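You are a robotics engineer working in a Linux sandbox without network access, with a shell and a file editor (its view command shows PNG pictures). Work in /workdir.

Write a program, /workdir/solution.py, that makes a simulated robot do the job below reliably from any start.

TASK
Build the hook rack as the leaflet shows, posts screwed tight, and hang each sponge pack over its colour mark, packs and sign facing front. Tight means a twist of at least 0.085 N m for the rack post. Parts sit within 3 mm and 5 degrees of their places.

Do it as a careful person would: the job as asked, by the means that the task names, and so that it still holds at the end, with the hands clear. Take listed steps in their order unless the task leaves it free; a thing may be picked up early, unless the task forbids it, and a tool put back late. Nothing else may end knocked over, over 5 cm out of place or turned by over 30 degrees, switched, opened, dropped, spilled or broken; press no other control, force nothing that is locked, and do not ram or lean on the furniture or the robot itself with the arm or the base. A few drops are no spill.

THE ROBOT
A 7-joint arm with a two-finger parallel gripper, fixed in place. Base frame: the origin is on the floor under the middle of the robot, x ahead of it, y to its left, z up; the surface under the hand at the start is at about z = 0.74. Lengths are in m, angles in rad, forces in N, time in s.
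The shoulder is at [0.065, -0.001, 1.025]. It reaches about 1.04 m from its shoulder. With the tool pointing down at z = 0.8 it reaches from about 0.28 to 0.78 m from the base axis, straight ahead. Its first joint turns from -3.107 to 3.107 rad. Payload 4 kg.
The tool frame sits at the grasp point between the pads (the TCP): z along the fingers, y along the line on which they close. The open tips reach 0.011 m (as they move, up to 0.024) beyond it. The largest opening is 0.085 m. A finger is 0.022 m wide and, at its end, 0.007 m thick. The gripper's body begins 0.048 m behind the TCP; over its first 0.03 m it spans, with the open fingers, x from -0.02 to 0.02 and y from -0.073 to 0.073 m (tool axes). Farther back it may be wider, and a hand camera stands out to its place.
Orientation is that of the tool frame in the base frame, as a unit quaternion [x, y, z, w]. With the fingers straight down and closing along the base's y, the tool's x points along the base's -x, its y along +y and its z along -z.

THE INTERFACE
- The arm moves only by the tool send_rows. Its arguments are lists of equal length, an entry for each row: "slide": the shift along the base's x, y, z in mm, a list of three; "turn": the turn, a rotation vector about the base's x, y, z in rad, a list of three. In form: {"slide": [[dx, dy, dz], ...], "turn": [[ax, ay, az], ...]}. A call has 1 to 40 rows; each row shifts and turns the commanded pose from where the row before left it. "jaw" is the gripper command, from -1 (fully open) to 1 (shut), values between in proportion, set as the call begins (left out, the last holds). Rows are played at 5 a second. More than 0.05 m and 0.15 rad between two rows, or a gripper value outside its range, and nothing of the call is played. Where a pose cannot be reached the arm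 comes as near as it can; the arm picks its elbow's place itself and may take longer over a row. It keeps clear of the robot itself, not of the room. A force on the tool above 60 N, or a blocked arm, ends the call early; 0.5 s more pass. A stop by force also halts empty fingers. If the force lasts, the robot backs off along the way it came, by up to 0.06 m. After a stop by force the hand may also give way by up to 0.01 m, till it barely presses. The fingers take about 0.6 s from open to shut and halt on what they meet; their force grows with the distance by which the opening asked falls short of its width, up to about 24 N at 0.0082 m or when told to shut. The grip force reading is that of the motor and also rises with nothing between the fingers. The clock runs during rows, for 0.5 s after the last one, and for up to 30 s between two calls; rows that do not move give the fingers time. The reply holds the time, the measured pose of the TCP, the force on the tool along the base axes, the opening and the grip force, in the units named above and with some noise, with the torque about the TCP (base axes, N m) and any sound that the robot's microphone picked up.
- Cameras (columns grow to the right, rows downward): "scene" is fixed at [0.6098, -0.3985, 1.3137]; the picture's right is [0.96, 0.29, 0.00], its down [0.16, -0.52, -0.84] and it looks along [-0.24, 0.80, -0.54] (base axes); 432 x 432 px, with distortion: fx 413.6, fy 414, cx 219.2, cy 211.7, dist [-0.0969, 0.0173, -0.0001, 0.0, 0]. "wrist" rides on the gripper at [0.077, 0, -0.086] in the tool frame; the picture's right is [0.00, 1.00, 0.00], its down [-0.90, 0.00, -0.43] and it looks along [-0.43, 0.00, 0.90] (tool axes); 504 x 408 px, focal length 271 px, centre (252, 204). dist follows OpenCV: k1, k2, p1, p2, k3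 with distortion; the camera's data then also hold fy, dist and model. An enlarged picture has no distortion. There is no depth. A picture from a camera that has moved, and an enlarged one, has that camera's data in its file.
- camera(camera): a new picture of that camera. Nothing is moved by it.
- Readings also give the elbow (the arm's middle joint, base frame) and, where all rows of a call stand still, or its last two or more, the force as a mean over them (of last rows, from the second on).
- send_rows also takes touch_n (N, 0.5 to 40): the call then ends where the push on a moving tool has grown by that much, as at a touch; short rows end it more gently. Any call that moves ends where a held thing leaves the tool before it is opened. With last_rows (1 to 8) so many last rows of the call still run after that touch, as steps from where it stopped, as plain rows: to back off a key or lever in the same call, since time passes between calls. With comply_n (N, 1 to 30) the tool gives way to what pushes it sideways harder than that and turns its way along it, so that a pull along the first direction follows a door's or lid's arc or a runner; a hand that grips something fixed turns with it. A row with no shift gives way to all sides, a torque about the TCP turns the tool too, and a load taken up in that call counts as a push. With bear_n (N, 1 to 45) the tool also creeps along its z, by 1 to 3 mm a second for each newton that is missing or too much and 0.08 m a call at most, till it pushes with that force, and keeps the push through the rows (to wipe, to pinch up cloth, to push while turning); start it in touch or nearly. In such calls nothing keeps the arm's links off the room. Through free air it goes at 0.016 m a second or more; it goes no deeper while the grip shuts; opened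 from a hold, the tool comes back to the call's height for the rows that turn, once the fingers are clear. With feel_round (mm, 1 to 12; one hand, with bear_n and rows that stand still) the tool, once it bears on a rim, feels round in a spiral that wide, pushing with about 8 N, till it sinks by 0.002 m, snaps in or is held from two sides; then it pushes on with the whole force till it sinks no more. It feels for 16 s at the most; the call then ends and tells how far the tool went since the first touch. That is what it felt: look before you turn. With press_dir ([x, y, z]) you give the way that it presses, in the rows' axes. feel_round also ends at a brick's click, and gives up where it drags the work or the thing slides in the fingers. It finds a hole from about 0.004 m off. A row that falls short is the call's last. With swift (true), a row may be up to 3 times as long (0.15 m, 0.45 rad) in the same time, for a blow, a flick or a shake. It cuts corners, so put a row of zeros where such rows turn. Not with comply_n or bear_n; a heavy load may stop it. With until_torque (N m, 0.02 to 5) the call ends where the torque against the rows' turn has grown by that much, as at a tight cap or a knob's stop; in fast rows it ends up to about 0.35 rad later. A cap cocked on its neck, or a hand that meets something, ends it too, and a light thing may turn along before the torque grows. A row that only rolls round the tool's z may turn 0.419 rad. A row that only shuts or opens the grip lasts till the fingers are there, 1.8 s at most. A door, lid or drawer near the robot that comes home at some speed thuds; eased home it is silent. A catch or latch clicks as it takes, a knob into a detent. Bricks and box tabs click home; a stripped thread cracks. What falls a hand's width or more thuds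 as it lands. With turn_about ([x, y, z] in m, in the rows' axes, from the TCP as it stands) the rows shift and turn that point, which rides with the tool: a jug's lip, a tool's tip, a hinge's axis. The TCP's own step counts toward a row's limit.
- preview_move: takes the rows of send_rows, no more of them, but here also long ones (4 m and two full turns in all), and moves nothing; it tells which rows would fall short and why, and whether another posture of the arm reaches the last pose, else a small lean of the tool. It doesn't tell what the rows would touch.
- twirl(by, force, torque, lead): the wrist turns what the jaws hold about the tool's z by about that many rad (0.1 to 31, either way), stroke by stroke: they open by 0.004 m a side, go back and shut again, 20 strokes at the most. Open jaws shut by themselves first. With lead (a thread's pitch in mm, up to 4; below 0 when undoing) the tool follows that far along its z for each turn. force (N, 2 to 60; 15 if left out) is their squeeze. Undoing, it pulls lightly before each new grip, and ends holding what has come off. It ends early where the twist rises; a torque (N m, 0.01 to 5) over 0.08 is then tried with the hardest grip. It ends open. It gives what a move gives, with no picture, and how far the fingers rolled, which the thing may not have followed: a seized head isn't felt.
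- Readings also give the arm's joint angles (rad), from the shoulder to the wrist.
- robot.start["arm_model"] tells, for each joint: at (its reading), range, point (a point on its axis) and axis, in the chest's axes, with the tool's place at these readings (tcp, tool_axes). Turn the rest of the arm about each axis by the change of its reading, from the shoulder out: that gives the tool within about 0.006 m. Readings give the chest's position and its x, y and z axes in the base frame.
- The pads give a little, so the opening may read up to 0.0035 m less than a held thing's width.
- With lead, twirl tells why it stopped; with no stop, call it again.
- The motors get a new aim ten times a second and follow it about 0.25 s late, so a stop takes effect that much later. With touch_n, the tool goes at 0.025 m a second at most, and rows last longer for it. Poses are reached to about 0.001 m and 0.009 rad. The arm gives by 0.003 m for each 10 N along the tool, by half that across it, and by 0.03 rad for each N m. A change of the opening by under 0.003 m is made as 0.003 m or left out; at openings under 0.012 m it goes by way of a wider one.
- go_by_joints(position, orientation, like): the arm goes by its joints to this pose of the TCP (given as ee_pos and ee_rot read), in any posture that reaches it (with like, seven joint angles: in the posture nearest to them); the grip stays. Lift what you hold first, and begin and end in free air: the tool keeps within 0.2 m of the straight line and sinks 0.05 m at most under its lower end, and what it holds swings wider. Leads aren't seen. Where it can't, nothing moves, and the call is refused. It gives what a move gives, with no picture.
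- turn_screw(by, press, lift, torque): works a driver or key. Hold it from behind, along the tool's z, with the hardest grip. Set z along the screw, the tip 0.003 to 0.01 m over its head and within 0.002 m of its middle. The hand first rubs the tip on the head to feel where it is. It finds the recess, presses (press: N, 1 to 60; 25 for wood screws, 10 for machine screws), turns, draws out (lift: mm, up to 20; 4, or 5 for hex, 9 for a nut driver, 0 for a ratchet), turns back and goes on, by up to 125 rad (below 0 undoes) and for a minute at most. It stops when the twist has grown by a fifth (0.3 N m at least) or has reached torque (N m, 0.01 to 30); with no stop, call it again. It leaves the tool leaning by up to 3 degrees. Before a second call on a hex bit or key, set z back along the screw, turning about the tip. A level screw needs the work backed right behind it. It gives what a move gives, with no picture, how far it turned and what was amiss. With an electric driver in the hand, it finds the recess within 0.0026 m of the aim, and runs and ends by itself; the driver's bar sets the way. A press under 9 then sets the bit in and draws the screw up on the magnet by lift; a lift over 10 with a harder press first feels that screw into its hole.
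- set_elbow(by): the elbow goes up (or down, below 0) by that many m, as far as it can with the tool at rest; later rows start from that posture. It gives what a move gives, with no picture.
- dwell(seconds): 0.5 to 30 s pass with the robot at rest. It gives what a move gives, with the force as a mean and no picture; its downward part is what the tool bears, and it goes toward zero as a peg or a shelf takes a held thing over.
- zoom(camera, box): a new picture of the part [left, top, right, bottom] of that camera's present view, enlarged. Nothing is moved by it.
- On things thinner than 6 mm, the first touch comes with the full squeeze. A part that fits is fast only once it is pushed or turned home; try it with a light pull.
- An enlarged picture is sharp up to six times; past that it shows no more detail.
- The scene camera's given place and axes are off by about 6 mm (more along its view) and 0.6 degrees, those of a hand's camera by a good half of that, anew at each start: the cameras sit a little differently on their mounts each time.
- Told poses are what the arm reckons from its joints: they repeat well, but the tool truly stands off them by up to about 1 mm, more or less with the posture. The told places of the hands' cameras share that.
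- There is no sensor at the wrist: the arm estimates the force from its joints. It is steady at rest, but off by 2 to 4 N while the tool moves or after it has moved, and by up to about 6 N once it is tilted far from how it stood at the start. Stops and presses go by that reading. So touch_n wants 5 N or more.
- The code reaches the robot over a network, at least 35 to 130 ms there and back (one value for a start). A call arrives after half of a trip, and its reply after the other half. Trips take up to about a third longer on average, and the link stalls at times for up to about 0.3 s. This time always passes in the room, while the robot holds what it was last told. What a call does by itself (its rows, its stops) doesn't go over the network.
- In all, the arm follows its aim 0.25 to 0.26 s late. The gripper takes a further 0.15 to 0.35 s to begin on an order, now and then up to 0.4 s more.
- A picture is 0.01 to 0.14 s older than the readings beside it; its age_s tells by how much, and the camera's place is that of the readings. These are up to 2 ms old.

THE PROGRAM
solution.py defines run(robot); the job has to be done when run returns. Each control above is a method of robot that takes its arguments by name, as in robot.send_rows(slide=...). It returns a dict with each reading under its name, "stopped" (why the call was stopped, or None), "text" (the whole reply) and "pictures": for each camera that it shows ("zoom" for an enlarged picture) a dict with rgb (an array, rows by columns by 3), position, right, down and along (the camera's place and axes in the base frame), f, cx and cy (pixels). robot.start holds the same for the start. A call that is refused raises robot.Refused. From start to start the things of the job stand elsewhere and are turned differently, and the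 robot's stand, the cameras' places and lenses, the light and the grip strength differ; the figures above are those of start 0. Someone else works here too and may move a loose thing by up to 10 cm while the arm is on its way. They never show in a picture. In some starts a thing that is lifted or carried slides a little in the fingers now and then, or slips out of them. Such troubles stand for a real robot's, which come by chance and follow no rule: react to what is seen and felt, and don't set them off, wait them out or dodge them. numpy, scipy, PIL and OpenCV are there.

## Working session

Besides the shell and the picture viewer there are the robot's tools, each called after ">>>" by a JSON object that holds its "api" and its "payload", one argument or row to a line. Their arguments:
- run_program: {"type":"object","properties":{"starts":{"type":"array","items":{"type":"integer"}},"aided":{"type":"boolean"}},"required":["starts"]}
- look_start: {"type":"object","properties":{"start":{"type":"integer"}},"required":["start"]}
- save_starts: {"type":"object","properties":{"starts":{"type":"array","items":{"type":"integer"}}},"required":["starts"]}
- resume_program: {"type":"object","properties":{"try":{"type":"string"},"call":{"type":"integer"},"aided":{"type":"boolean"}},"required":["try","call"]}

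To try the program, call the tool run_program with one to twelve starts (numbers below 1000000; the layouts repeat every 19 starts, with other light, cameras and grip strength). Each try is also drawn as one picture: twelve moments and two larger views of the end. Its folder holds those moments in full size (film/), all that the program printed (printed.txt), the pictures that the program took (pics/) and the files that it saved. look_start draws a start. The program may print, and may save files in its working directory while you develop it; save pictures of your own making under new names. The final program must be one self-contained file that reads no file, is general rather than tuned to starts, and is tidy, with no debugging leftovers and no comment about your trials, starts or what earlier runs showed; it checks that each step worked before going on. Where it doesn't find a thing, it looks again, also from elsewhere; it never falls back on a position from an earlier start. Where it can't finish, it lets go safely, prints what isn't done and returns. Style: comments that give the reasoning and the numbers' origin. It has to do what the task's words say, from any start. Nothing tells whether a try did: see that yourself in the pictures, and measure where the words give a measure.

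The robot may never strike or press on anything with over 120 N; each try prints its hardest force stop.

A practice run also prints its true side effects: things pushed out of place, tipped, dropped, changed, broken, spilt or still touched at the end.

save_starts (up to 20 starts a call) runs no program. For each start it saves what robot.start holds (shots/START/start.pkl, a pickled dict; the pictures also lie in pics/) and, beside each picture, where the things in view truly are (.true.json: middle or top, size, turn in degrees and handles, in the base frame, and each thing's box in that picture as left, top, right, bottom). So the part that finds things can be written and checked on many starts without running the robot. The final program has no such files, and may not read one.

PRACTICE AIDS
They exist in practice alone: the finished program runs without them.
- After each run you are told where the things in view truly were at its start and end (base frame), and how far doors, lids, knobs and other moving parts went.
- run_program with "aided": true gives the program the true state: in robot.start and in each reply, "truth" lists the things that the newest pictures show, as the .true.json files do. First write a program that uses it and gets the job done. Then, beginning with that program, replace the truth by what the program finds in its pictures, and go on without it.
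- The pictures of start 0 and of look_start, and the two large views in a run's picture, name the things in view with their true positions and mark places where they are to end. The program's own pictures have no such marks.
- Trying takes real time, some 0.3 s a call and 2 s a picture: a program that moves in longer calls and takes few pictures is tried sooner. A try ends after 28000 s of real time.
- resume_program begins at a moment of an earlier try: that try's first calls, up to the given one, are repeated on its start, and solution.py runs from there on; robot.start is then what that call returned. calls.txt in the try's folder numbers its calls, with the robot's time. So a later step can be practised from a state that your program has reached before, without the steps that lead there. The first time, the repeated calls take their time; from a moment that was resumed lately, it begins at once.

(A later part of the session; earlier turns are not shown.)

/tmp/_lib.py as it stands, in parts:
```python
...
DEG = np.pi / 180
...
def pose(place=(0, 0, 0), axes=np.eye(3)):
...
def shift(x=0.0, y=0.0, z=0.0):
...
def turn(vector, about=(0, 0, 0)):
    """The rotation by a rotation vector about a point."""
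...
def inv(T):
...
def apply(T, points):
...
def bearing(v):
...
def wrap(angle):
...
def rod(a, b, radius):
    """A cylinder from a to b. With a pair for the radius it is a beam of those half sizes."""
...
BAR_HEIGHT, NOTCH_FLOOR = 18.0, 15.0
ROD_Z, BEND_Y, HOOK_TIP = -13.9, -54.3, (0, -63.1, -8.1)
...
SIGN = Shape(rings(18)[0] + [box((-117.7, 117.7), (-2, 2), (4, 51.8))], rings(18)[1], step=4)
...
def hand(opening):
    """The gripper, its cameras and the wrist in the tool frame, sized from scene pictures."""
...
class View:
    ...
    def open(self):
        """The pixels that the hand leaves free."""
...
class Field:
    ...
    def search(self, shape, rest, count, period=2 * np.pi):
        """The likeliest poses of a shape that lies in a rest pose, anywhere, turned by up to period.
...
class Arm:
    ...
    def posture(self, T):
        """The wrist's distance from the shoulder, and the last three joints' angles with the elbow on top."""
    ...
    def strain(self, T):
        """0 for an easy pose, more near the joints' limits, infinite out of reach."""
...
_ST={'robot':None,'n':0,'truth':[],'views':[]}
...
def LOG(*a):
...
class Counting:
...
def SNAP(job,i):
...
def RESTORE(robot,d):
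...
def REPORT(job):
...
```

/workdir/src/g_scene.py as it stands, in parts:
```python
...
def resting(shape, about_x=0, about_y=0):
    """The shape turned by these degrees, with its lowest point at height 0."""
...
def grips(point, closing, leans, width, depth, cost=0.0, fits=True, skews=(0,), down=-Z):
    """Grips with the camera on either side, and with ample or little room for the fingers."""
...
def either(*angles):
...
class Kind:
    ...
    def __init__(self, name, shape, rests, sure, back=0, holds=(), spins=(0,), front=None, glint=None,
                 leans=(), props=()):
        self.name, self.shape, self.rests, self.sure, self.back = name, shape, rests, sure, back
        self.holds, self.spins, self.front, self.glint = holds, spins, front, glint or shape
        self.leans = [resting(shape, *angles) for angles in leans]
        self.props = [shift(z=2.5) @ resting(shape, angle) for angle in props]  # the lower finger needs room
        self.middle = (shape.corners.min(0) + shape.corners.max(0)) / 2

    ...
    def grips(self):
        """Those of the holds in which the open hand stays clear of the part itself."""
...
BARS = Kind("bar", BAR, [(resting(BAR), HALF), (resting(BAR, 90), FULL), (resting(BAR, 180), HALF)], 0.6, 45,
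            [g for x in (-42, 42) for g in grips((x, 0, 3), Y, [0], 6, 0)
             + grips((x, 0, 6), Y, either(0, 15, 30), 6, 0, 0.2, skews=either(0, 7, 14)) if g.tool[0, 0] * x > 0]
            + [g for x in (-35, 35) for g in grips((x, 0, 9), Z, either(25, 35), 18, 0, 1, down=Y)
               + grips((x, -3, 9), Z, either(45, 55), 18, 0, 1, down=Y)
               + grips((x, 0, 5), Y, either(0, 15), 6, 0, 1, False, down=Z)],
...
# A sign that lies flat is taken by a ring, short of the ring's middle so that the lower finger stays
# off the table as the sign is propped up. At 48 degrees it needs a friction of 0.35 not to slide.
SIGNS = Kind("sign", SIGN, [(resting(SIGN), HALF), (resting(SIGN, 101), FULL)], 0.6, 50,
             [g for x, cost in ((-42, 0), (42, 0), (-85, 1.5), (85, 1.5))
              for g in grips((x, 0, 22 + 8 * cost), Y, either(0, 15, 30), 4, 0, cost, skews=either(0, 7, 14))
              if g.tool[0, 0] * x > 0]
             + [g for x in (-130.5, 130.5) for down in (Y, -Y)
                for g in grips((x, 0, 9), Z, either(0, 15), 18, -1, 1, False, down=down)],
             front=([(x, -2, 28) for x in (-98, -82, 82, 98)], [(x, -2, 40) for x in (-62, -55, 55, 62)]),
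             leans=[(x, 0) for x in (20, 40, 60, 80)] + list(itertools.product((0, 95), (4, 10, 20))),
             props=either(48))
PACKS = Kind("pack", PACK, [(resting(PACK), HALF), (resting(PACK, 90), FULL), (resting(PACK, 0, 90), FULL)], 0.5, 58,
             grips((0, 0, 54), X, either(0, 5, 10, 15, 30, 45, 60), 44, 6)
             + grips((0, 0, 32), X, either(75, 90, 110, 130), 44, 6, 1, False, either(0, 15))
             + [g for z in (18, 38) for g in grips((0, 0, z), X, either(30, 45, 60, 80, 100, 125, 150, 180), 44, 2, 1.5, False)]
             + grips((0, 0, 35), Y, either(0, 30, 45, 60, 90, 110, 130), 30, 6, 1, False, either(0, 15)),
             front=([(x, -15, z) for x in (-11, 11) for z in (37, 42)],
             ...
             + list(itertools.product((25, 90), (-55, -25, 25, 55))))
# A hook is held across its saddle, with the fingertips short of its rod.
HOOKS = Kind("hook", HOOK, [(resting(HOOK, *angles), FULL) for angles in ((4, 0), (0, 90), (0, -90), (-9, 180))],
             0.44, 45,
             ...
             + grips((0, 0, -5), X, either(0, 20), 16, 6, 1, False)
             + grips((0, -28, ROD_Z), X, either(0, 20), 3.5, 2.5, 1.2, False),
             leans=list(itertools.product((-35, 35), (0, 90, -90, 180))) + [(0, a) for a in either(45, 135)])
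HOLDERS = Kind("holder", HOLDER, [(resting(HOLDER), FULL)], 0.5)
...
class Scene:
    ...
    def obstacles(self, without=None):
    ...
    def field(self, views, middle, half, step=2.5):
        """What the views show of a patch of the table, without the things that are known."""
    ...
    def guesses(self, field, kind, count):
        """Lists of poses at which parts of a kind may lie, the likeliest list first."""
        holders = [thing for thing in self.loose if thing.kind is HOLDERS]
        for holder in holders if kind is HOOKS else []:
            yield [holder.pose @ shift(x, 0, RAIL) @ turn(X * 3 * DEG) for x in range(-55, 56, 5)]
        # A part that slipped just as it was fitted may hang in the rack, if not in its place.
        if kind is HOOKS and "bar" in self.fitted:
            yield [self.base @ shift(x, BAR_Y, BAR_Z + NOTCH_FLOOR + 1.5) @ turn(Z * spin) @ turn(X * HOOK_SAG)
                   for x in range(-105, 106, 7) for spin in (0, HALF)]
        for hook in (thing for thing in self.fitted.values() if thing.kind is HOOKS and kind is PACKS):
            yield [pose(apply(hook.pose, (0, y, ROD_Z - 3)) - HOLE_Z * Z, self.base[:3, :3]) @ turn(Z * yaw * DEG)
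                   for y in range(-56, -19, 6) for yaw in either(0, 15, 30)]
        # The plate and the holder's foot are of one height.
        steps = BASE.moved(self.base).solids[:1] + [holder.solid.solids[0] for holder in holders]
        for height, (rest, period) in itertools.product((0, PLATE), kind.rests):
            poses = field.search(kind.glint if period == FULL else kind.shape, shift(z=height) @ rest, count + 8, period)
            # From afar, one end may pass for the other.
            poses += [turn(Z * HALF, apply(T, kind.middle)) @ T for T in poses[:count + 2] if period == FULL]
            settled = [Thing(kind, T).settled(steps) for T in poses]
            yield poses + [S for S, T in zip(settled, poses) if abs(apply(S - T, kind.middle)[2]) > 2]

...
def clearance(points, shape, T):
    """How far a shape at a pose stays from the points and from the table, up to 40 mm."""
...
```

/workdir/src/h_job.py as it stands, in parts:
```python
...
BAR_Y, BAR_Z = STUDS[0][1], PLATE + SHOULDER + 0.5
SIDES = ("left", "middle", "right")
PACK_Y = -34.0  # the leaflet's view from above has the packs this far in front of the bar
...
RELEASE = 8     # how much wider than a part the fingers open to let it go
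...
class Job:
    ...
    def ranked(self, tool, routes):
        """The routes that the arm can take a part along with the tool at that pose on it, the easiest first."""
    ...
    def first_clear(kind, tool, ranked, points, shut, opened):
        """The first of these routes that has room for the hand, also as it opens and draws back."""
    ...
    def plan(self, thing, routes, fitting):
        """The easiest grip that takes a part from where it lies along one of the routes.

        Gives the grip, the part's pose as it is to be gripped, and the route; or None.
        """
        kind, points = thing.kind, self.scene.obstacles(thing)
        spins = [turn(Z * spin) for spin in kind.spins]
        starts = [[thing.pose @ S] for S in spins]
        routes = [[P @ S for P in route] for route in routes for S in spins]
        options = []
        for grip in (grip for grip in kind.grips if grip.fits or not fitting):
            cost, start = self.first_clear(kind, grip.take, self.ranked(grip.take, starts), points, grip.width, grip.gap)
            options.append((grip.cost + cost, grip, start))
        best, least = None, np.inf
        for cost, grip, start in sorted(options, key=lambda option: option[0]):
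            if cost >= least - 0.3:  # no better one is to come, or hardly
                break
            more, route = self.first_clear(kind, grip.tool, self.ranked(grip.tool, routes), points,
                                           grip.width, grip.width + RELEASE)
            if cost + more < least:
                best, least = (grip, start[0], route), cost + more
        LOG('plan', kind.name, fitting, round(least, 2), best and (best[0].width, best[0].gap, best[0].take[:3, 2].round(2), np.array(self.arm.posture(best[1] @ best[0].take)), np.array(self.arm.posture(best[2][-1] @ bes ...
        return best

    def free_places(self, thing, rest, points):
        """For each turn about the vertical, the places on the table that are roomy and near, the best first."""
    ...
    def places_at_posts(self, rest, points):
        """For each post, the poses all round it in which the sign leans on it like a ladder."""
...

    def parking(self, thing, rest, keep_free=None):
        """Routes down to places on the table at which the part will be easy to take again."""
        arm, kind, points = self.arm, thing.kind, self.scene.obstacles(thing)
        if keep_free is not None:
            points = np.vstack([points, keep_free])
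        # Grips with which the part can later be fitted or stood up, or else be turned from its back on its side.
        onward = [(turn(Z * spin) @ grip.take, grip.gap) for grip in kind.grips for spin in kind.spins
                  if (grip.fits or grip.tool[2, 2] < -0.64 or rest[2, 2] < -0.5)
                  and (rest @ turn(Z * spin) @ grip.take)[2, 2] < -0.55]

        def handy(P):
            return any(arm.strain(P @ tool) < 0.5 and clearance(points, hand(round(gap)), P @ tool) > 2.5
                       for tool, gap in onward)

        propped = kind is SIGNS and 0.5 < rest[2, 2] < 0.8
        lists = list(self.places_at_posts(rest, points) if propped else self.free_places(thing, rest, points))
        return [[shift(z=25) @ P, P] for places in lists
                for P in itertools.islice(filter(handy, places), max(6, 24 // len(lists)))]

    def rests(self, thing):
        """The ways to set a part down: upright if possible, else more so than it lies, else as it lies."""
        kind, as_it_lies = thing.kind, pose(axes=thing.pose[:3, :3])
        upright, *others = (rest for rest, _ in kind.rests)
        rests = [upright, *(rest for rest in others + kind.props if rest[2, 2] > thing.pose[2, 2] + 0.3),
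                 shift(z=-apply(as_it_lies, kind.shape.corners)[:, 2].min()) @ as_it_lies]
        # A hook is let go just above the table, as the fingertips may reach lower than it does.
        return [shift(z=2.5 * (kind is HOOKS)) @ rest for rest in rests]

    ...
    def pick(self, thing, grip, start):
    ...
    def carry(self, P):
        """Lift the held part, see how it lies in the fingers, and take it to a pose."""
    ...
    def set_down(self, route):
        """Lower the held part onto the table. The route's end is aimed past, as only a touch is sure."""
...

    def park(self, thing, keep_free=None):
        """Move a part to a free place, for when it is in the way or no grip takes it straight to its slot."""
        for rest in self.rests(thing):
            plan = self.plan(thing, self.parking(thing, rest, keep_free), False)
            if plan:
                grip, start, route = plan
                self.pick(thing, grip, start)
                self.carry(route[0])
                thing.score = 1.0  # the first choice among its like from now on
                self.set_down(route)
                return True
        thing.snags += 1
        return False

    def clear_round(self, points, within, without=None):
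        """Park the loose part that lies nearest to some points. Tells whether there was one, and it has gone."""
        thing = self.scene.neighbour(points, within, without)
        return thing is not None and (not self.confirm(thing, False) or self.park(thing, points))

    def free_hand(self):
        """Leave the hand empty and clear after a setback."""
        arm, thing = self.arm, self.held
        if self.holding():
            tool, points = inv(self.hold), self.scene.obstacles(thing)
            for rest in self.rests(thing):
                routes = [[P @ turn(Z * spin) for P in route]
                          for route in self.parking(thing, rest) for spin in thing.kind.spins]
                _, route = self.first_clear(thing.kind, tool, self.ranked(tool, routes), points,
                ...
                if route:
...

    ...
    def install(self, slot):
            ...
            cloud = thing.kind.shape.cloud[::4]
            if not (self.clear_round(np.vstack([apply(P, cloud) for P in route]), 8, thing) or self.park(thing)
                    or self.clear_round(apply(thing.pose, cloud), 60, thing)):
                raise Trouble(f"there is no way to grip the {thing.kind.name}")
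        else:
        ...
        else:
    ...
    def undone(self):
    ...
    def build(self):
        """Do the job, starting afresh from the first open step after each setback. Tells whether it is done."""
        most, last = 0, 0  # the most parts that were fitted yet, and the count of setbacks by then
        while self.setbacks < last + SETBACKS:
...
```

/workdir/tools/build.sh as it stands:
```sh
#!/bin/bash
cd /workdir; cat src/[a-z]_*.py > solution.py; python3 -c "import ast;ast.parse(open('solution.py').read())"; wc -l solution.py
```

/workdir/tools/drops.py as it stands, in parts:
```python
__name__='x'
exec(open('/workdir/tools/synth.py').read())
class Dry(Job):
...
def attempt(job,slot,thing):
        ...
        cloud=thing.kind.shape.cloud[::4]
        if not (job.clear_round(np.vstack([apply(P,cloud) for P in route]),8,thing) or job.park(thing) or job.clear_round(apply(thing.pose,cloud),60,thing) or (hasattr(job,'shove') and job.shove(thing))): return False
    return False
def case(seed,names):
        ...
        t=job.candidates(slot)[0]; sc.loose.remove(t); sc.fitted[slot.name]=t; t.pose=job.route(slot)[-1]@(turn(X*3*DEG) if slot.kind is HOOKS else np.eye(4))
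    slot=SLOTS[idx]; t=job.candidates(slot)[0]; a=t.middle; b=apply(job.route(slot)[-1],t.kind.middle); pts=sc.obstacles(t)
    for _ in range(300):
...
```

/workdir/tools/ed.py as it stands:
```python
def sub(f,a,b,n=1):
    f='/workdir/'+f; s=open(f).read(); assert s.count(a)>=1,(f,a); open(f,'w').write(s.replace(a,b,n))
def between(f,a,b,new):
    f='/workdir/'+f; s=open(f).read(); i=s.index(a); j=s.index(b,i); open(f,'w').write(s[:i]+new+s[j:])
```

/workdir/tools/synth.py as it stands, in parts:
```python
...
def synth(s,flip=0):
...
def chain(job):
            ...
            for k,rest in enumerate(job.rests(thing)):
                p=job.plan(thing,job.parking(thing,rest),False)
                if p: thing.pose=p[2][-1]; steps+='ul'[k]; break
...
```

```bash
cd /workdir && cat > /tmp/e3.py <<'E'
exec(open('/workdir/tools/ed.py').read())
G='src/g_scene.py'; H='src/h_job.py'
sub(G,'''             + grips((0, -28, ROD_Z), X, either(0, 20), 3.5, 2.5, 1.2, False),
''','''             + [g for roll in (*either(0, 20, 70, 90, 110, 160), 180) for y in (-24, -42) for lean in either(0, 20, 40)
                for g in grips((0, y, ROD_Z), turn(Y * roll * DEG)[:3, 0], [lean], 3.5, 2.5 - abs(lean) / 8, 1.2, False,
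                               down=-turn(Y * roll * DEG)[:3, 2])],
''')
sub(G,"# A hook is held across its saddle, with the fingertips short of its rod.\n","# A hook is held across its saddle, with the fingertips short of its rod. In a tight spot it is\n# fetched by the rod, which the hand can come at from all round.\n")
sub(G,"for g in grips((x, 0, 9), Z, either(0, 15), 18, -1, 1, False, down=down)]","for g in grips((x, 0, 9), Z, either(0, 15, 30), 18, -1, 1, False, down=down)]")
between(H,'    def parking(self','    def rests(self','''    def parking(self, thing, rest, onward, keep_free=()):
        """Routes down to places on the table at which one of the onward grips can take the part with ease."""
        arm, kind, points = self.arm, thing.kind, np.vstack([self.scene.obstacles(thing), *keep_free])
        tools = [(turn(Z * spin) @ grip.take, grip.gap) for grip in onward for spin in kind.spins]
        tools = [(tool, gap) for tool, gap in tools if (rest @ tool)[2, 2] < -0.55]

        def handy(P):
            return any(arm.strain(P @ tool) < 0.5 and clearance(points, hand(round(gap)), P @ tool) > 2.5
                       for tool, gap in tools)

        propped = kind is SIGNS and 0.5 < rest[2, 2] < 0.8
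        lists = list(self.places_at_posts(rest, points) if propped else self.free_places(thing, rest, points))
        return [[shift(z=25) @ P, P] for places in lists
                for P in itertools.islice(filter(handy, places), max(6, 24 // len(lists)))]

    def fitting_grips(self, thing, route):
        """The grips with which a part could go along a route, were it to lie right for them."""
        kind, points = thing.kind, self.scene.obstacles(thing)
        routes = [[P @ turn(Z * spin) for P in route] for spin in kind.spins]
        return [grip for grip in kind.grips if grip.fits and self.first_clear(
            kind, grip.tool, self.ranked(grip.tool, routes), points, grip.width, grip.width + RELEASE)[1]]

''')
between(H,'    def park(self','    def clear_round(','''    def park(self, thing, fitting=(), keep_free=()):
        """Move a part to a free place, for when it is in the way or no grip takes it straight to its slot.

        Best is a place from which one of the fitting grips takes it. Else it should be one from which it can
        be stood up, by a grip within 50 degrees of its top, or at least be turned from its back on its side.
        """
        for rest in self.rests(thing):
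            turning = [grip for grip in thing.kind.grips if grip.tool[2, 2] < -0.64 or rest[2, 2] < -0.5]
            for onward in (fitting, turning):
                plan = onward and self.plan(thing, self.parking(thing, rest, onward, keep_free), False)
                if plan:
                    grip, start, route = plan
                    self.pick(thing, grip, start)
                    self.carry(route[0])
                    thing.score = 1.0  # the first choice among its like from now on
                    self.set_down(route)
                    return True
        thing.snags += 1
        return False

''')
sub(H,"self.park(thing, points))","self.park(thing, keep_free=[points]))")
sub(H,"for route in self.parking(thing, rest) for spin","for route in self.parking(thing, rest, thing.kind.grips) for spin")
sub(H,'''            if not (self.clear_round(np.vstack([apply(P, cloud) for P in route]), 8, thing) or self.park(thing)
''','''            if not (self.clear_round(np.vstack([apply(P, cloud) for P in route]), 8, thing)
                    or self.park(thing, self.fitting_grips(thing, route))
''')
sub(H,'''        kind, points = thing.kind, self.scene.obstacles(thing)
        spins = [turn(Z * spin) for spin in kind.spins]
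''','''        if not routes:
            return None
        kind, points = thing.kind, self.scene.obstacles(thing)
        spins = [turn(Z * spin) for spin in kind.spins]
''')
sub('tools/drops.py',"job.park(thing) or","job.park(thing,job.fitting_grips(thing,route)) or")
sub('tools/drops.py',"b=apply(job.route(slot)[-1],t.kind.middle);","b=apply(job.route(slot)[0 if t.kind is PACKS else -1],t.kind.middle);")
sub('tools/synth.py',"job.parking(thing,rest)","job.parking(thing,rest,[g for g in thing.kind.grips if g.tool[2,2]<-.64])")
E
python /tmp/e3.py; (timeout 570 python tools/drops.py bar,sign 0 40 > /tmp/o1.txt 2>&1 &  timeout 570 python tools/drops.py hook,pack 0 70 > /tmp/o2.txt 2>&1; wait); cat /tmp/o1.txt /tmp/o2.txt
```

```text
1 sign [ -3 -17  19] 101 FAIL 8s
4 sign [ -6 -12  19] 101 FAIL 6s
11 bar [-4  6 21] 180 b0>180 b0>180 b0>180 b0>180 b0>180 b0>180 FAIL 23s
13 sign [ -54 -143    7] 101 FAIL 10s
21 sign [  4 -13  19] 101 FAIL 6s
22 bar [  87 -163    9] 180 b0>180 b0>180 b0>180 b0>180 b0>180 b0>180 FAIL 20s
23 sign [  20 -153    7] 101 FAIL 8s
33 bar [-3 75  9] 90 s0>0 s0>0 s0>0 s0>0 s0>0 s0>0 FAIL 21s
['bar', 'sign'] failed 8
0 left pack [-56 -17  34] 90 FAIL 2s
1 left pack [-68 -26  34] 90 FAIL 2s
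12 middle hook [ 1 32 20] 90 FAIL 3s
14 middle pack [11  7 27] 90 FAIL 2s
16 left pack [75 -7 27] 90 FAIL 3s
18 right hook [29 40 19] 171 FAIL 5s
34 left hook [-85  11  19] 171 FAIL 6s
42 middle pack [ 95 -14  27] 90 FAIL 3s
47 middle pack [-11  13  27] 90 FAIL 3s
55 middle pack [-21  -6  34] 90 s0>0 FAIL 6s
68 right hook [83 18 19] 171 FAIL 6s
69 left pack [43  9 34] 90 FAIL 3s
['hook', 'pack'] failed 12
```

```bash
cd /workdir && cat > /tmp/t3.py <<'E'
exec(open('/workdir/tools/drops.py').read())
for seed in (13,23,22,33):
    job,slot,t=case(seed,['bar','sign']); sc=job.scene; pts=sc.obstacles(t); arm=job.arm
    print(seed,slot.name,np.linalg.norm((sc.base[:3,3]-arm.shoulder)[:2]).round(),(wrap(bearing(sc.base[:3,1])-bearing(sc.base[:3,3]-arm.shoulder))/DEG).round())
    F=job.fitting_grips(t,job.route(slot)); print(' fitting',len(F),'level',sum(abs(g.tool[2,2])<.1 for g in F))
    starts=[[t.pose@turn(Z*s)] for s in t.kind.spins]
    G=[g for g in t.kind.grips if job.first_clear(t.kind,g.take,job.ranked(g.take,starts),pts,g.width,g.gap)[1]]
    print(' takes',len(G))
    for rest in job.rests(t)[1:-1]:
        R=job.parking(t,rest,F) or job.parking(t,rest,t.kind.grips); R=[[P@turn(Z*s) for P in r] for r in R for s in t.kind.spins]
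        print('  rest',rest[2,2].round(2),len(R),[(len(job.ranked(g.tool,R)),round(max([min(clearance(pts,hand(round(g.width)),r[-1]@g.tool),9) for _,r in job.ranked(g.tool,R)] or [0]),1),round(max([min(clearance(pts,hand(round(g.width+8)),r[-1]@g.tool),9) for _,r in job.ranked(g.tool,R)] or [0]),1)) for g in G if g.gap-g.width<10][:8])
E
timeout 500 python /tmp/t3.py 2>&1 | sed 's/np.float64//g' | cut -c1-260
```

```text
13 sign 587.0 13.0
 fitting 116 level 0
 takes 20
  rest 0.67 19 [(3, (0.8), (-1.6)), (3, (0.8), (-1.6)), (2, (2.9), (0.5)), (2, (2.9), (0.5)), (1, (-2.6), (-2.9)), (1, (-2.6), (-2.9)), (5, (2.9), (0.5)), (5, (2.9), (0.5))]
  rest 0.67 24 [(0, 0, 0), (0, 0, 0), (0, 0, 0), (0, 0, 0), (0, 0, 0), (0, 0, 0), (0, 0, 0), (0, 0, 0)]
23 sign 531.0 -6.0
 fitting 136 level 0
 takes 16
  rest 0.67 20 [(0, 0, 0), (0, 0, 0), (0, 0, 0), (0, 0, 0), (0, 0, 0), (0, 0, 0), (0, 0, 0), (0, 0, 0)]
  rest 0.67 20 [(4, (2.9), (0.5)), (4, (2.9), (0.5)), (4, (0.8), (-1.6)), (4, (0.8), (-1.6)), (8, (0.8), (-1.6)), (8, (0.8), (-1.6)), (7, (2.9), (0.5)), (7, (2.9), (0.5))]
22 bar 602.0 14.0
 fitting 140 level 40
 takes 24
  rest 0.0 12 [(2, (-52.8), (-54.1)), (2, (-52.8), (-54.1)), (0, 0, 0), (0, 0, 0), (3, (-52.8), (-54.1)), (3, (-52.8), (-54.1)), (3, (-52.8), (-54.1)), (3, (-52.8), (-54.1))]
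  rest -0.57 0 [(0, 0, 0), (0, 0, 0), (0, 0, 0), (0, 0, 0), (0, 0, 0), (0, 0, 0), (0, 0, 0), (0, 0, 0)]
33 bar 651.0 -158.0
 fitting 130 level 30
 takes 0
```

```bash
cd /workdir && cat > /tmp/e4.py <<'E'
exec(open('/workdir/tools/ed.py').read())
G='src/g_scene.py'; H='src/h_job.py'
sub(H,'''        tools = [(turn(Z * spin) @ grip.take, grip.gap) for grip in onward for spin in kind.spins]
''','''        toppled = inv(rest) @ kind.rests[1][0] if kind is BARS and -0.8 < rest[2, 2] < -0.3 else np.eye(4)
        tools = [(toppled @ turn(Z * spin) @ grip.take, grip.gap) for grip in onward for spin in kind.spins]
''')
sub(H,"max(6, 24 // len(lists)))]","72 // len(lists))]")
sub(G,'''        # The plate and the holder's foot are of one height.
''','''        if kind is SIGNS and "bar" in self.fitted:  # or it lies across the hooks
            yield [T for angle in (50, 70, 90, 110) for T in field.search(SIGN, shift(z=HOOKS_Z) @ resting(SIGN, angle), 4)]
        # The plate and the holder's foot are of one height.
''')
sub(H,"SIDES = (","HOOKS_Z = BAR_Z + NOTCH_FLOOR + ROD_Z\nSIDES = (")
E
python /tmp/e4.py; cat tools/resume.sh; ls runs/019_start2/snap* runs/019_start10/snap* | tr '\n' ' '; sed -i "s/^INJECT=.*/INJECT={'sign':1,'max':1}/" src/y_debug.py; bash tools/resume.sh 019_start2 9; (timeout 500 python tools/drops.py bar,sign 11 24 > /tmp/o1.txt 2>&1; cat /tmp/o1.txt)
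```

```text
#!/bin/bash
# resume.sh run snap
cd /workdir; bash tools/build.sh >/dev/null
python3 - "$1" "$2" <<'P'
import sys,base64,zlib,pickle
b=open(f'runs/{sys.argv[1]}/snap{sys.argv[2]}.pkl','rb').read()
s=open('solution.py').read().replace('RESUME=None','RESUME='+repr(base64.b64encode(zlib.compress(b))))
open('solution.py','w').write(s); print('call',pickle.loads(b)['n'],len(s))
P
runs/019_start10/snap0.pkl runs/019_start10/snap1.pkl runs/019_start10/snap2.pkl runs/019_start10/snap3.pkl runs/019_start10/snap4.pkl runs/019_start10/snap5.pkl runs/019_start10/snap6.pkl runs/019_start10/snap6_1.pkl runs/019_start10/snap7_1.pkl runs/019_start10/snap7_2.pkl runs/019_start10/snap7_3.pkl runs/019_start10/snap8_3.pkl runs/019_start10/snap99_3.pkl runs/019_start10/snap9_3.pkl runs/019_start2/snap0.pkl runs/019_start2/snap1.pkl runs/019_start2/snap2.pkl runs/019_start2/snap3.pkl runs/019_start2/snap4.pkl runs/019_start2/snap5.pkl runs/019_start2/snap6.pkl runs/019_start2/snap6_1.pkl runs/019_start2/snap7_1.pkl runs/019_start2/snap8_1.pkl runs/019_start2/snap99_1.pkl runs/019_start2/snap9_1.pkl 11 bar [-4  6 21] 180 b0>180 b0>180 b0>180 b0>180 b0>180 b0>180 FAIL 26s
13 sign [ -54 -143    7] 101 FAIL 11s
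21 sign [  4 -13  19] 101 FAIL 5s
23 sign [  20 -153    7] 101 FAIL 9s
['bar', 'sign'] failed 4Traceback (most recent call last):
  File "<stdin>", line 2, in <module>
FileNotFoundError: [Errno 2] No such file or directory: 'runs/019_start2/snap9.pkl'
```

```bash
cd /workdir && cat > /tmp/t3.py <<'E'
exec(open('/workdir/tools/drops.py').read())
for seed in (13,23):
    job,slot,t=case(seed,['bar','sign']); sc=job.scene; pts=sc.obstacles(t); arm=job.arm
    F=job.fitting_grips(t,job.route(slot))
    starts=[[t.pose@turn(Z*s)] for s in t.kind.spins]
    G=[g for g in t.kind.grips if job.first_clear(t.kind,g.take,job.ranked(g.take,starts),pts,g.width,g.gap)[1]]
    for rest in job.rests(t)[1:-1]:
        R=job.parking(t,rest,F)
        allp=[P for l in job.places_at_posts(rest,pts) for P in l]
        print(seed,'handy',len(R),'of',len(allp))
        for g in G:
            if g.gap-g.width>10: continue
            rk=job.ranked(g.tool,[[shift(z=25)@P,P] for P in allp]); ok=[r for r in rk if job.first_clear(SIGNS,g.tool,[r],pts,18,26)[1]]
            rk2=job.ranked(g.tool,R)
            if rk: print('  ',g.tool[:3,3].round(),g.tool[:3,2],len(rk),len(ok),len(rk2),[(apply(inv(sc.base),r[-1][:3,3]).round()[:2].astype(int).tolist(),round(bearing((inv(sc.base)@r[-1])[:3,0])/DEG)) for _,r in ok[:5]])
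E
timeout 500 python /tmp/t3.py 2>&1 | sed 's/np.float64//g' | cut -c1-200
```

```text
13 handy 26 of 43
   [-143.  -22.    9.] [0.5  0.87 0.  ] 4 0 3 []
   [-143.  -22.    9.] [0.5  0.87 0.  ] 4 0 3 []
   [-137.  -25.    9.] [0.26 0.97 0.  ] 2 0 2 []
   [-137.  -25.    9.] [0.26 0.97 0.  ] 2 0 2 []
   [-130.  -25.    9.] [0. 1. 0.] 1 0 1 []
   [-130.  -25.    9.] [0. 1. 0.] 1 0 1 []
   [137. -25.   9.] [-0.26  0.97  0.  ] 6 0 5 []
   [137. -25.   9.] [-0.26  0.97  0.  ] 6 0 5 []
   [143. -22.   9.] [-0.5   0.87  0.  ] 7 0 6 []
   [143. -22.   9.] [-0.5   0.87  0.  ] 7 0 6 []
13 handy 26 of 43
23 handy 27 of 33
23 handy 27 of 33
   [-137.   25.    9.] [ 0.26 -0.97  0.  ] 4 0 4 []
   [-137.   25.    9.] [ 0.26 -0.97  0.  ] 4 0 4 []
   [-143.   22.    9.] [ 0.5  -0.87  0.  ] 4 0 4 []
   [-143.   22.    9.] [ 0.5  -0.87  0.  ] 4 0 4 []
   [143.  22.   9.] [-0.5  -0.87  0.  ] 12 0 11 []
   [143.  22.   9.] [-0.5  -0.87  0.  ] 12 0 11 []
   [137.  25.   9.] [-0.26 -0.97  0.  ] 10 0 9 []
   [137.  25.   9.] [-0.26 -0.97  0.  ] 10 0 9 []
```

```bash
cd /workdir && cat > /tmp/t3.py <<'E'
exec(open('/workdir/tools/drops.py').read())
job,slot,t=case(13,['bar','sign']); sc=job.scene; pts=sc.obstacles(t); arm=job.arm
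rest=job.rests(t)[1]
allp=[P for l in job.places_at_posts(rest,pts) for P in l]
G=[g for g in SIGNS.grips if g.width==18 and g.gap==26 and g.tool[1,2]>.999 and g.tool[2,1]>0]
for P in allp[::2]:
    Q=inv(sc.base)@P
    print(Q[:2,3].round(),round(bearing(Q[:3,0])/DEG),*[f"| {np.array(arm.posture(P@g.tool))} {arm.strain(P@g.tool):.1f} {clearance(pts,hand(26),P@g.tool):.1f}" for g in G])
E
timeout 500 python /tmp/t3.py 2>&1 | sed 's/np.float64//g' | cut -c1-200
```

```text
[-109.   85.] -175 | [895.18   0.2    2.26  -1.27] inf -20.3 | [872.51  -0.05   2.28  -1.65] inf 2.6
[-127.   87.] -155 | [912.62   0.38   2.19  -0.99] inf -45.5 | [828.61   0.16   2.26  -1.33] inf -11.7
[-157.   77.] -165 | [894.01   0.26   2.24  -1.17] inf -31.5 | [851.87   0.01   2.28  -1.55] inf -15.6
[-169.   63.] -145 | [890.7    0.43   2.16  -0.9 ] inf -30.1 | [787.57   0.22   2.25  -1.24] inf -3.0
[-171.   11.] -85 | [745.5    0.71   1.74  -0.23] inf -6.9 | [500.51   0.77   1.05  -1.01] 0.0 2.6
[-94.  93.] -165 | [915.85   0.31   2.22  -1.09] inf -40.2 | [855.14   0.08   2.28  -1.45] inf 2.6
[-191.   37.] -135 | [864.99   0.49   2.12  -0.8 ] inf -16.7 | [738.96   0.3    2.22  -1.12] inf 2.6
[-188.   15.] -115 | [822.45   0.6    1.99  -0.56] inf 2.3 | [641.63   0.4    1.57  -1.08] 0.0 2.6
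[-177.   -6.] -95 | [759.63   0.68   1.83  -0.34] inf 2.6 | [533.36   0.62   1.19  -1.04] 0.0 2.6
[171.  11.] 85 | [666.84  -0.5    1.59  -2.23] 0.0 -2.9 | [872.73  -0.65   1.92  -2.69] inf 2.6
[177.  28.] 105 | [764.38  -0.4    2.17  -2.2 ] inf 2.6 | [919.69  -0.55   2.06  -2.46] inf 2.6
[176.  46.] 125 | [846.76  -0.21   2.25  -1.88] inf 2.6 | [943.55  -0.41   2.17  -2.21] inf -7.8
[169.  63.] 145 | [909.3    0.01   2.28  -1.56] inf 2.6 | [943.24  -0.23   2.25  -1.92] inf -11.7
[157.  77.] 165 | [948.95   0.22   2.25  -1.24] inf 2.6 | [918.77  -0.02   2.28  -1.6 ] inf -18.3
[136.  86.] 145 | [909.74  -0.03   2.28  -1.61] inf 2.6 | [954.67  -0.26   2.24  -1.97] inf -27.5
[118.  87.] 165 | [939.7    0.18   2.26  -1.29] inf 2.6 | [920.62  -0.06   2.28  -1.66] inf -28.7
[183.   4.] 105 | [752.58  -0.38   2.18  -2.17] inf 2.6 | [902.7   -0.54   2.07  -2.44] inf 2.6
[190.  26.] 125 | [841.16  -0.18   2.26  -1.85] inf 2.6 | [931.56  -0.39   2.18  -2.18] inf 2.3
[190.  49.] 145 | [909.92   0.03   2.28  -1.52] inf 2.6 | [936.9   -0.21   2.26  -1.89] inf -6.5
[181.  70.] 165 | [955.54   0.24   2.25  -1.21] inf 2.6 | [918.5    0.     2.28  -1.57] inf -11.4
[105.  98.] 155 | [925.74   0.06   2.28  -1.49] inf 2.6 | [945.72  -0.19   2.26  -1.85] inf -41.1
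[84. 87.] 175 | [937.81   0.26   2.24  -1.17] inf 2.6 | [893.64   0.02   2.28  -1.53] inf -23.9
```

```bash
cd /workdir && cat > /tmp/e5.py <<'E'
exec(open('/workdir/tools/ed.py').read())
G='src/g_scene.py'; H='src/h_job.py'
sub(G,'''             + [g for x in (-130.5, 130.5) for down in (Y, -Y)
                for g in grips((x, 0, 9), Z, either(0, 15, 30), 18, -1, 1, False, down=down)],''','''             + [g for side in (-1, 1) for down in (Y, -Y)
                for g in grips((side * 130.5, 0, 9), Z, [0], 18, -1, 1, False, down=down)
                + grips((side * 127, 0, 9), Z, either(15), 18, -2.6, 1.5, False, down=down)],''')
sub(G,"props=either(48))","props=either(50))")
sub(G,"At 48 degrees it needs a friction of 0.35 not to slide.","At 50 degrees it needs a friction of 0.35 not to slide.")
sub(G,"self.props = [shift(z=2.5)","self.props = [shift(z=3)")
sub(H,"if grip.tool[2, 2] < -0.64 or rest[2, 2] < -0.5]","if grip.tool[2, 2] < -0.64 or rest[2, 2] < -0.1]")
sub(H,"or at least be turned from its back on its side.","or, if it is past level, be taken at all.")
E
python /tmp/e5.py; bash tools/resume.sh 019_start2 9_1; (timeout 500 python tools/drops.py sign 0 20 v > /tmp/o1.txt 2>&1 & timeout 500 python tools/drops.py bar 0 20 > /tmp/o2.txt 2>&1; wait; cat /tmp/o1.txt /tmp/o2.txt)
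```

```text
call 374 312537
0 sign [34 97  7] 101 s11>50 fit  10s
1 sign [  15 -127    7] 101 s11>50 fit  4s
2 sign [   5 -122    7] 101 s11>50 fit  4s
3 sign [-23 -92   7] 101 s11>50 fit  5s
4 sign [-101 -141    7] 101 s11>50 fit  9s
5 sign [  21 -142    7] 101 s11>50 fit  5s
6 sign [ -55 -131    7] 101 s11>50 fit  6s
7 sign [  -2 -135    7] 101 s11>50 fit  5s
8 sign [ -61 -134    7] 101 s11>50 fit  5s
9 sign [ -56 -118    7] 101 s11>50 fit  7s
10 sign [-72 -89   7] 101 s11>50 fit  4s
11 sign [ 105 -122    7] 101 s11>50 fit  4s
12 sign [-49 -99   7] 101 s11>50 fit  4s
13 sign [ -37 -124    7] 101 s11>50 fit  4s
14 sign [  62 -131    7] 101 s11>50 fit  6s
15 sign [ -19 -119    7] 101 s11>50 fit  8s
16 sign [-79 100   7] 101 s11>50 fit  11s
17 sign [ -61 -100    7] 101 s11>50 fit  11s
18 sign [ 55 144   7] 101 s11>50 fit  4s
19 sign [-10 -93   7] 101 s11>50 fit  4s
['sign'] failed 0
14 bar [  24 -178    9] 180 b0>180 b0>180 b0>180 b0>180 b0>180 b0>180 FAIL 26s
['bar'] failed 1
```

```bash
cd /workdir && cat > src/z_run.py <<'E'

RESUME=None
DRILL=('sign',4)
def run(robot):
    global SETBACKS
    SETBACKS=5
    robot=Counting(robot)
    try:
        if RESUME:
            import base64,zlib
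            d=_pk.loads(zlib.decompress(base64.b64decode(RESUME))); job=RESTORE(robot,d)
        else:
            job=Job(robot)
        _ST['job']=job
        ok=job.build()
        for k in range(DRILL[1] if DRILL else 0):
            if not ok: break
            LOG('DRILL',k); _ST['drops']=0
            thing=job.scene.fitted.pop(DRILL[0]); job.scene.loose.append(thing)
            try: job.park(thing)
            except Trouble as t: LOG('TROUBLE',t); job.setbacks+=1
            ok=job.build()
        print('DONE' if ok else ('NOT DONE',job.undone()[0].name if job.undone() else ''))
        SNAP(job,99); REPORT(job)
    except Exception:
        LOG(_tb.format_exc()); print(_tb.format_exc()[-300:])
E
sed -i 's/most, last = 0, 0  #/most, last = 0, self.setbacks  #/' src/h_job.py; bash tools/resume.sh 019_start2 9_1
```

```text
call 374 312909
```

>>> {"api": "resume_program", "payload": {
  "try": "019_start2",
  "call": 374,
  "aided": true
}}

```text
start 2: the program ran to its end; ended at 1436 s after 280 calls; force stops 0; side effects: none; picture: runs/021_start2/film.png
truly, at the start (base frame, m): hook rack base middle [0.539, 0.392, 0.751], turned -46.0 degrees; notched bar middle [0.413, 0.293, 0.749], turned 137.0 degrees; saddle hook middle [0.561, 0.106, 0.771], turned -56.0 degrees; saddle hook middle [0.586, 0.068, 0.771], turned -56.0 degrees; saddle hook middle [0.611, 0.031, 0.771], turned -56.0 degrees; pink sponge pack middle [0.324, 0.472, 0.785], turned -37.0 degrees; orange sponge pack middle [0.397, 0.577, 0.785], turned -42.0 degrees; purple sponge pack middle [0.303, 0.551, 0.785], turned -36.0 degrees; hook rack sign middle [0.505, 0.277, 0.766], turned -43.0 degrees; rack post middle [0.671, 0.259, 0.818], turned 110.0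 degrees; rack post middle [0.746, 0.222, 0.818], turned 114.0 degrees; face powder box middle [0.145, 0.555, 0.752], turned -45.0 degrees; mascara box middle [0.212, 0.636, 0.751], turned -45.0 degrees; address label middle [0.32, 0.688, 0.815], turned -45.0 degrees; brown carton right bottom flap middle [0.058, 0.674, 0.744], turned to -0.0 degrees (shut 90.0, open 0.0); brown carton back bottom flap middle [0.034, 0.692, 0.751], turned to 0.0 degrees (shut 90.0, open 0.0)
truly, at the end (base frame, m): hook rack base middle [0.539, 0.392, 0.751], turned -46.0 degrees; notched bar middle [0.564, 0.416, 0.882], turned -46.0 degrees; saddle hook middle [0.544, 0.396, 0.875], turned -46.0 degrees; saddle hook middle [0.592, 0.346, 0.875], turned -46.0 degrees; saddle hook middle [0.495, 0.447, 0.875], turned -46.0 degrees; pink sponge pack middle [0.484, 0.436, 0.835], turned -75.0 degrees; orange sponge pack middle [0.539, 0.392, 0.836], turned -46.0 degrees; purple sponge pack middle [0.588, 0.341, 0.836], turned -47.0 degrees; hook rack sign middle [0.386, 0.42, 0.76], turned -143.0 degrees; rack post middle [0.651, 0.326, 0.831], turned 121.0 degrees; rack post middle [0.478, 0.507, 0.831], turned -43.0 degrees; hook holder middle [0.604, 0.081, 0.76], turned -56.0 degrees; hook rack leaflet middle [0.718, 0.552, 0.873], turned -54.0 degrees; address label middle [0.32, 0.688, 0.815], turned -45.0 degrees; face powder box middle [0.145, 0.555, 0.752], turned -45.0 degrees
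truly, parts that move: brown carton right bottom flap turns from 90 (shut) to 0 (open) degrees: -0 at the start, -0 to -0 on the way, -0 at the end; brown carton back bottom flap turns from 90 (shut) to 0 (open) degrees: 0 at the start, 0 to 0 on the way, 0 at the end; brown carton right top flap turns from 90 (shut) to 0 (open) degrees: -0 at the start, -0 to -0 on the way, -0 at the end; brown carton right wall turns from 90 (shut) to 0 (open) degrees: 2 at the start, 2 to 2 on the way, 2 at the end
('NOT DONE', 'sign')
```

```bash
cd /workdir && cut -c1-230 runs/021_start2/log.txt | grep -v '^\[[0-9]*\] \(elbow\)' | head -70
```

```text
[376] SNAP 9 0 time 856.3
[382] close sign [504.9 276.2 740.3] yaw 137.1 z[-0.   -0.01  1.  ] 0.76 [-0.06 -0.19 -0.19]
[382] plan sign True 0.93 (4, 20, array([ 0.,  0., -1.]), array([517.4 ,  -0.  ,   0.75,   1.76]), array([687.6 ,   0.  ,   1.47,   1.58]))
[385] hover 15 [505.1 275.8 740.3] yaw -43.0 z[-0. -0.  1.] 0.72
[387] hover 0 [504.5 275.6 740.3] yaw -43.2 z[-0. -0.  1.] 0.73
[389] closed 3.8 34.9 [-0.4  0.8  0.3]
[391] hold [-0.02 -0.04  0.12] [ 0.06  0.08 -0.17] 0.71
[393] INJECT sign [-43.  35. 226.]
[393] stopped [534.6 446.6 964.9] [-0.2 -0.6 -0.9] 16.1 test drop None
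[393] TROUBLE the arm stopped: test drop
[405] close sign [563.1 407.5 732.3] yaw -46.6 z[-0.01  0.01  1.  ] 0.2 [-0.92 -8.41 -7.72]
[405] stock holder603,79,760:0.57 sign472,317,747:0.68
[405] SNAP 9 1 time 904.3
[411] close sign [452.6 301.6 751.8] yaw 127.7 z[ 0.78  0.6  -0.19] 0.74 [ 0.39  0.15 -0.08]
[411] plan sign True inf None
[411] plan sign False inf None
[411] plan sign False inf None
[411] plan sign False 2.35 (18, 34, array([0., 1., 0.]), array([584.17,   0.05,   1.08,   1.77]), array([673.49,   0.46,   1.61,  -0.92]))
[414] hover 15 [453.3 301.6 751.7] yaw -52.5 z[ 0.78  0.6  -0.19] 0.65
[416] hover 0 [453.2 301.7 751.7] yaw -52.5 z[ 0.78  0.6  -0.19] 0.66
[418] closed 17.8 38.7 [-0.1  1.2 -0.2]
[420] hold [-0.02 -0.23 -0.46] [0.17 0.39 0.08] 0.69
[423] hold [-0.06 -0.2  -0.33] [0.2  0.35 0.43] 0.73
[433] close sign [434.2 542.4 747.8] yaw -148.8 z[ 0.45 -0.74  0.5 ] 0.76 [-0.27  0.63 -4.68]
[433] plan sign True 4.73 (4, 20, array([ 0.  ,  0.12, -0.99]), array([519.54,  -1.18,   1.04,  -2.17]), array([704.21,   0.  ,   1.57,  -1.37]))
[437] hover 15 [434.7 542.2 747.9] yaw -149.0 z[ 0.45 -0.74  0.5 ] 0.7
[439] hover 0 [434.9 541.8 747.9] yaw -149.1 z[ 0.44 -0.74  0.5 ] 0.68
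[441] closed 3.8 34.8 [ 0.1 -3.1  2.5]
[443] hold [ 0.06 -0.04 -0.86] [-0.15  0.88  0.01] 0.76
[446] hold [ 0.13  0.02 -0.52] [-0.13  1.55  0.01] 0.74
[447] rack [-0.14 -0.45 -0.19] -0.08 0.62
[449] hold [ 0.16  0.22 -0.88] [-0.14  1.15  0.13] 0.76
[449] short 3.47 3.27 [-1.4  1.   3.9]
[451] hold [ 0.17  0.1  -1.52] [-0.21  1.07  0.1 ] 0.76
[451] pushed 3.48 [-2.5  0.6 10.6]
[460] rack [0.23 0.21 0.22] -0.03 0.54
[460] CHECK sign [-0.6  -0.58  1.73] [ 0.6  -0.15  0.02] 1.9 0.8 1028.8
[466] rack [-0.02  0.27  0.24] -0.06 0.51
[466] CHECK left post [-0.15  0.19 -0.11] [ 0.86 -0.05 -0.13] 0.3 0.64 1038.2
[466] CHECK right post [ 0.08 -0.03 -0.08] [ 1.24 -0.22 -0.94] 0.1 0.59 1038.2
[466] CHECK bar [-0.22 -0.03  1.7 ] [ 1.85 -0.22 -0.04] 1.7 0.75 1038.2
[466] CHECK left hook [-0.02 -0.18 -0.14] [1.23 0.21 0.03] 0.2 0.51 1038.2
[466] CHECK middle hook [ 0.3  -0.18 -0.27] [1.3  0.12 0.05] 0.4 0.56 1038.2
[466] CHECK right hook [ 0.68 -0.   -0.84] [1.44 0.3  0.19] 1.1 0.52 1038.2
[466] CHECK left pack [-0.2  -4.38 -0.12] [0.49 0.31 0.06] 4.4 0.67 1038.2
[475] CHECK left pack [-0.12 -4.62  0.23] [0.39 0.17 0.2 ] 4.6 0.7 1056.0
[475] CHECK middle pack [ 0.38 -1.84  0.47] [ 0.4  -0.11  0.43] 1.9 0.66 1056.0
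[475] CHECK right pack [ 0.61 -1.76  0.49] [ 0.37 -0.08 -0.19] 1.9 0.68 1056.0
[475] CHECK sign [-0.51 -0.27  0.45] [2.12 0.05 0.5 ] 0.7 0.69 1056.0
[475] TROUBLE no longer in place: left pack
[476] SNAP 6 2 time 1063.8
[482] close pack [488.6 440.3 792.9] yaw -46.2 z[-0.   -0.01  1.  ] 0.71 [ 0.15 -0.04 -0.17]
[482] plan pack True 0.33 (44, 60, array([ 0.  ,  0.17, -0.98]), array([572.27,   0.  ,   0.83,  -0.04]), array([579.38,   0.01,   0.86,  -0.05]))
[485] hover 15 [488.4 440.5 793. ] yaw -46.4 z[-0.01 -0.01  1.  ] 0.64
[487] hover 0 [488.6 440.5 793. ] yaw -46.2 z[-0.01 -0.01  1.  ] 0.4
[489] closed 43.0 14.9 [-1.2  0.3 -1.1]
[491] hold [ 0.  0. -0.] [-0. -0.  0.] 0.0
[491] TROUBLE the pack doesn't lie in the fingers as it should
[493] stopped [340.1 505.4 810.7] [-1.1  0.8 -0.7] 43.0 stopped in row 19: the force on the tool changed by as much as was asked; the commanded po None
[495] SNAP 6 3 time 1096.2
[502] close pack [341.9 507.5 740.3] yaw -30.2 z[0. 0. 1.] 0.65 [ 0.3  -0.37  0.17]
[502] plan pack True 0.01 (44, 60, array([ 0.,  0., -1.]), array([588.69,  -0.  ,   0.97,  -0.02]), array([635.41,   0.  ,   1.19,  -0.04]))
[505] hover 15 [341.7 507.8 740.5] yaw -30.2 z[-0. -0.  1.] 0.67
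[507] hover 0 [341.8 507.9 740.8] yaw -30.4 z[-0. -0.  1.] 0.68
[509] closed 43.0 14.0 [ 0.2  1.5 -0.8]
[511] hold [-0.3  -0.13  0.97] [-0.17 -0.09 -0.12] 0.69
[513] hold [-0.48 -0.29  1.25] [-0.2   0.08 -0.23] 0.7
[514] rack [-0.18  0.17  0.01] 0.24 0.49
[516] hold [-0.51 -0.13  2.02] [-0.37 -0.6  -0.24] 0.74
[516] short 0.99 0.88 [-0.8  0.7 -1.1]
```

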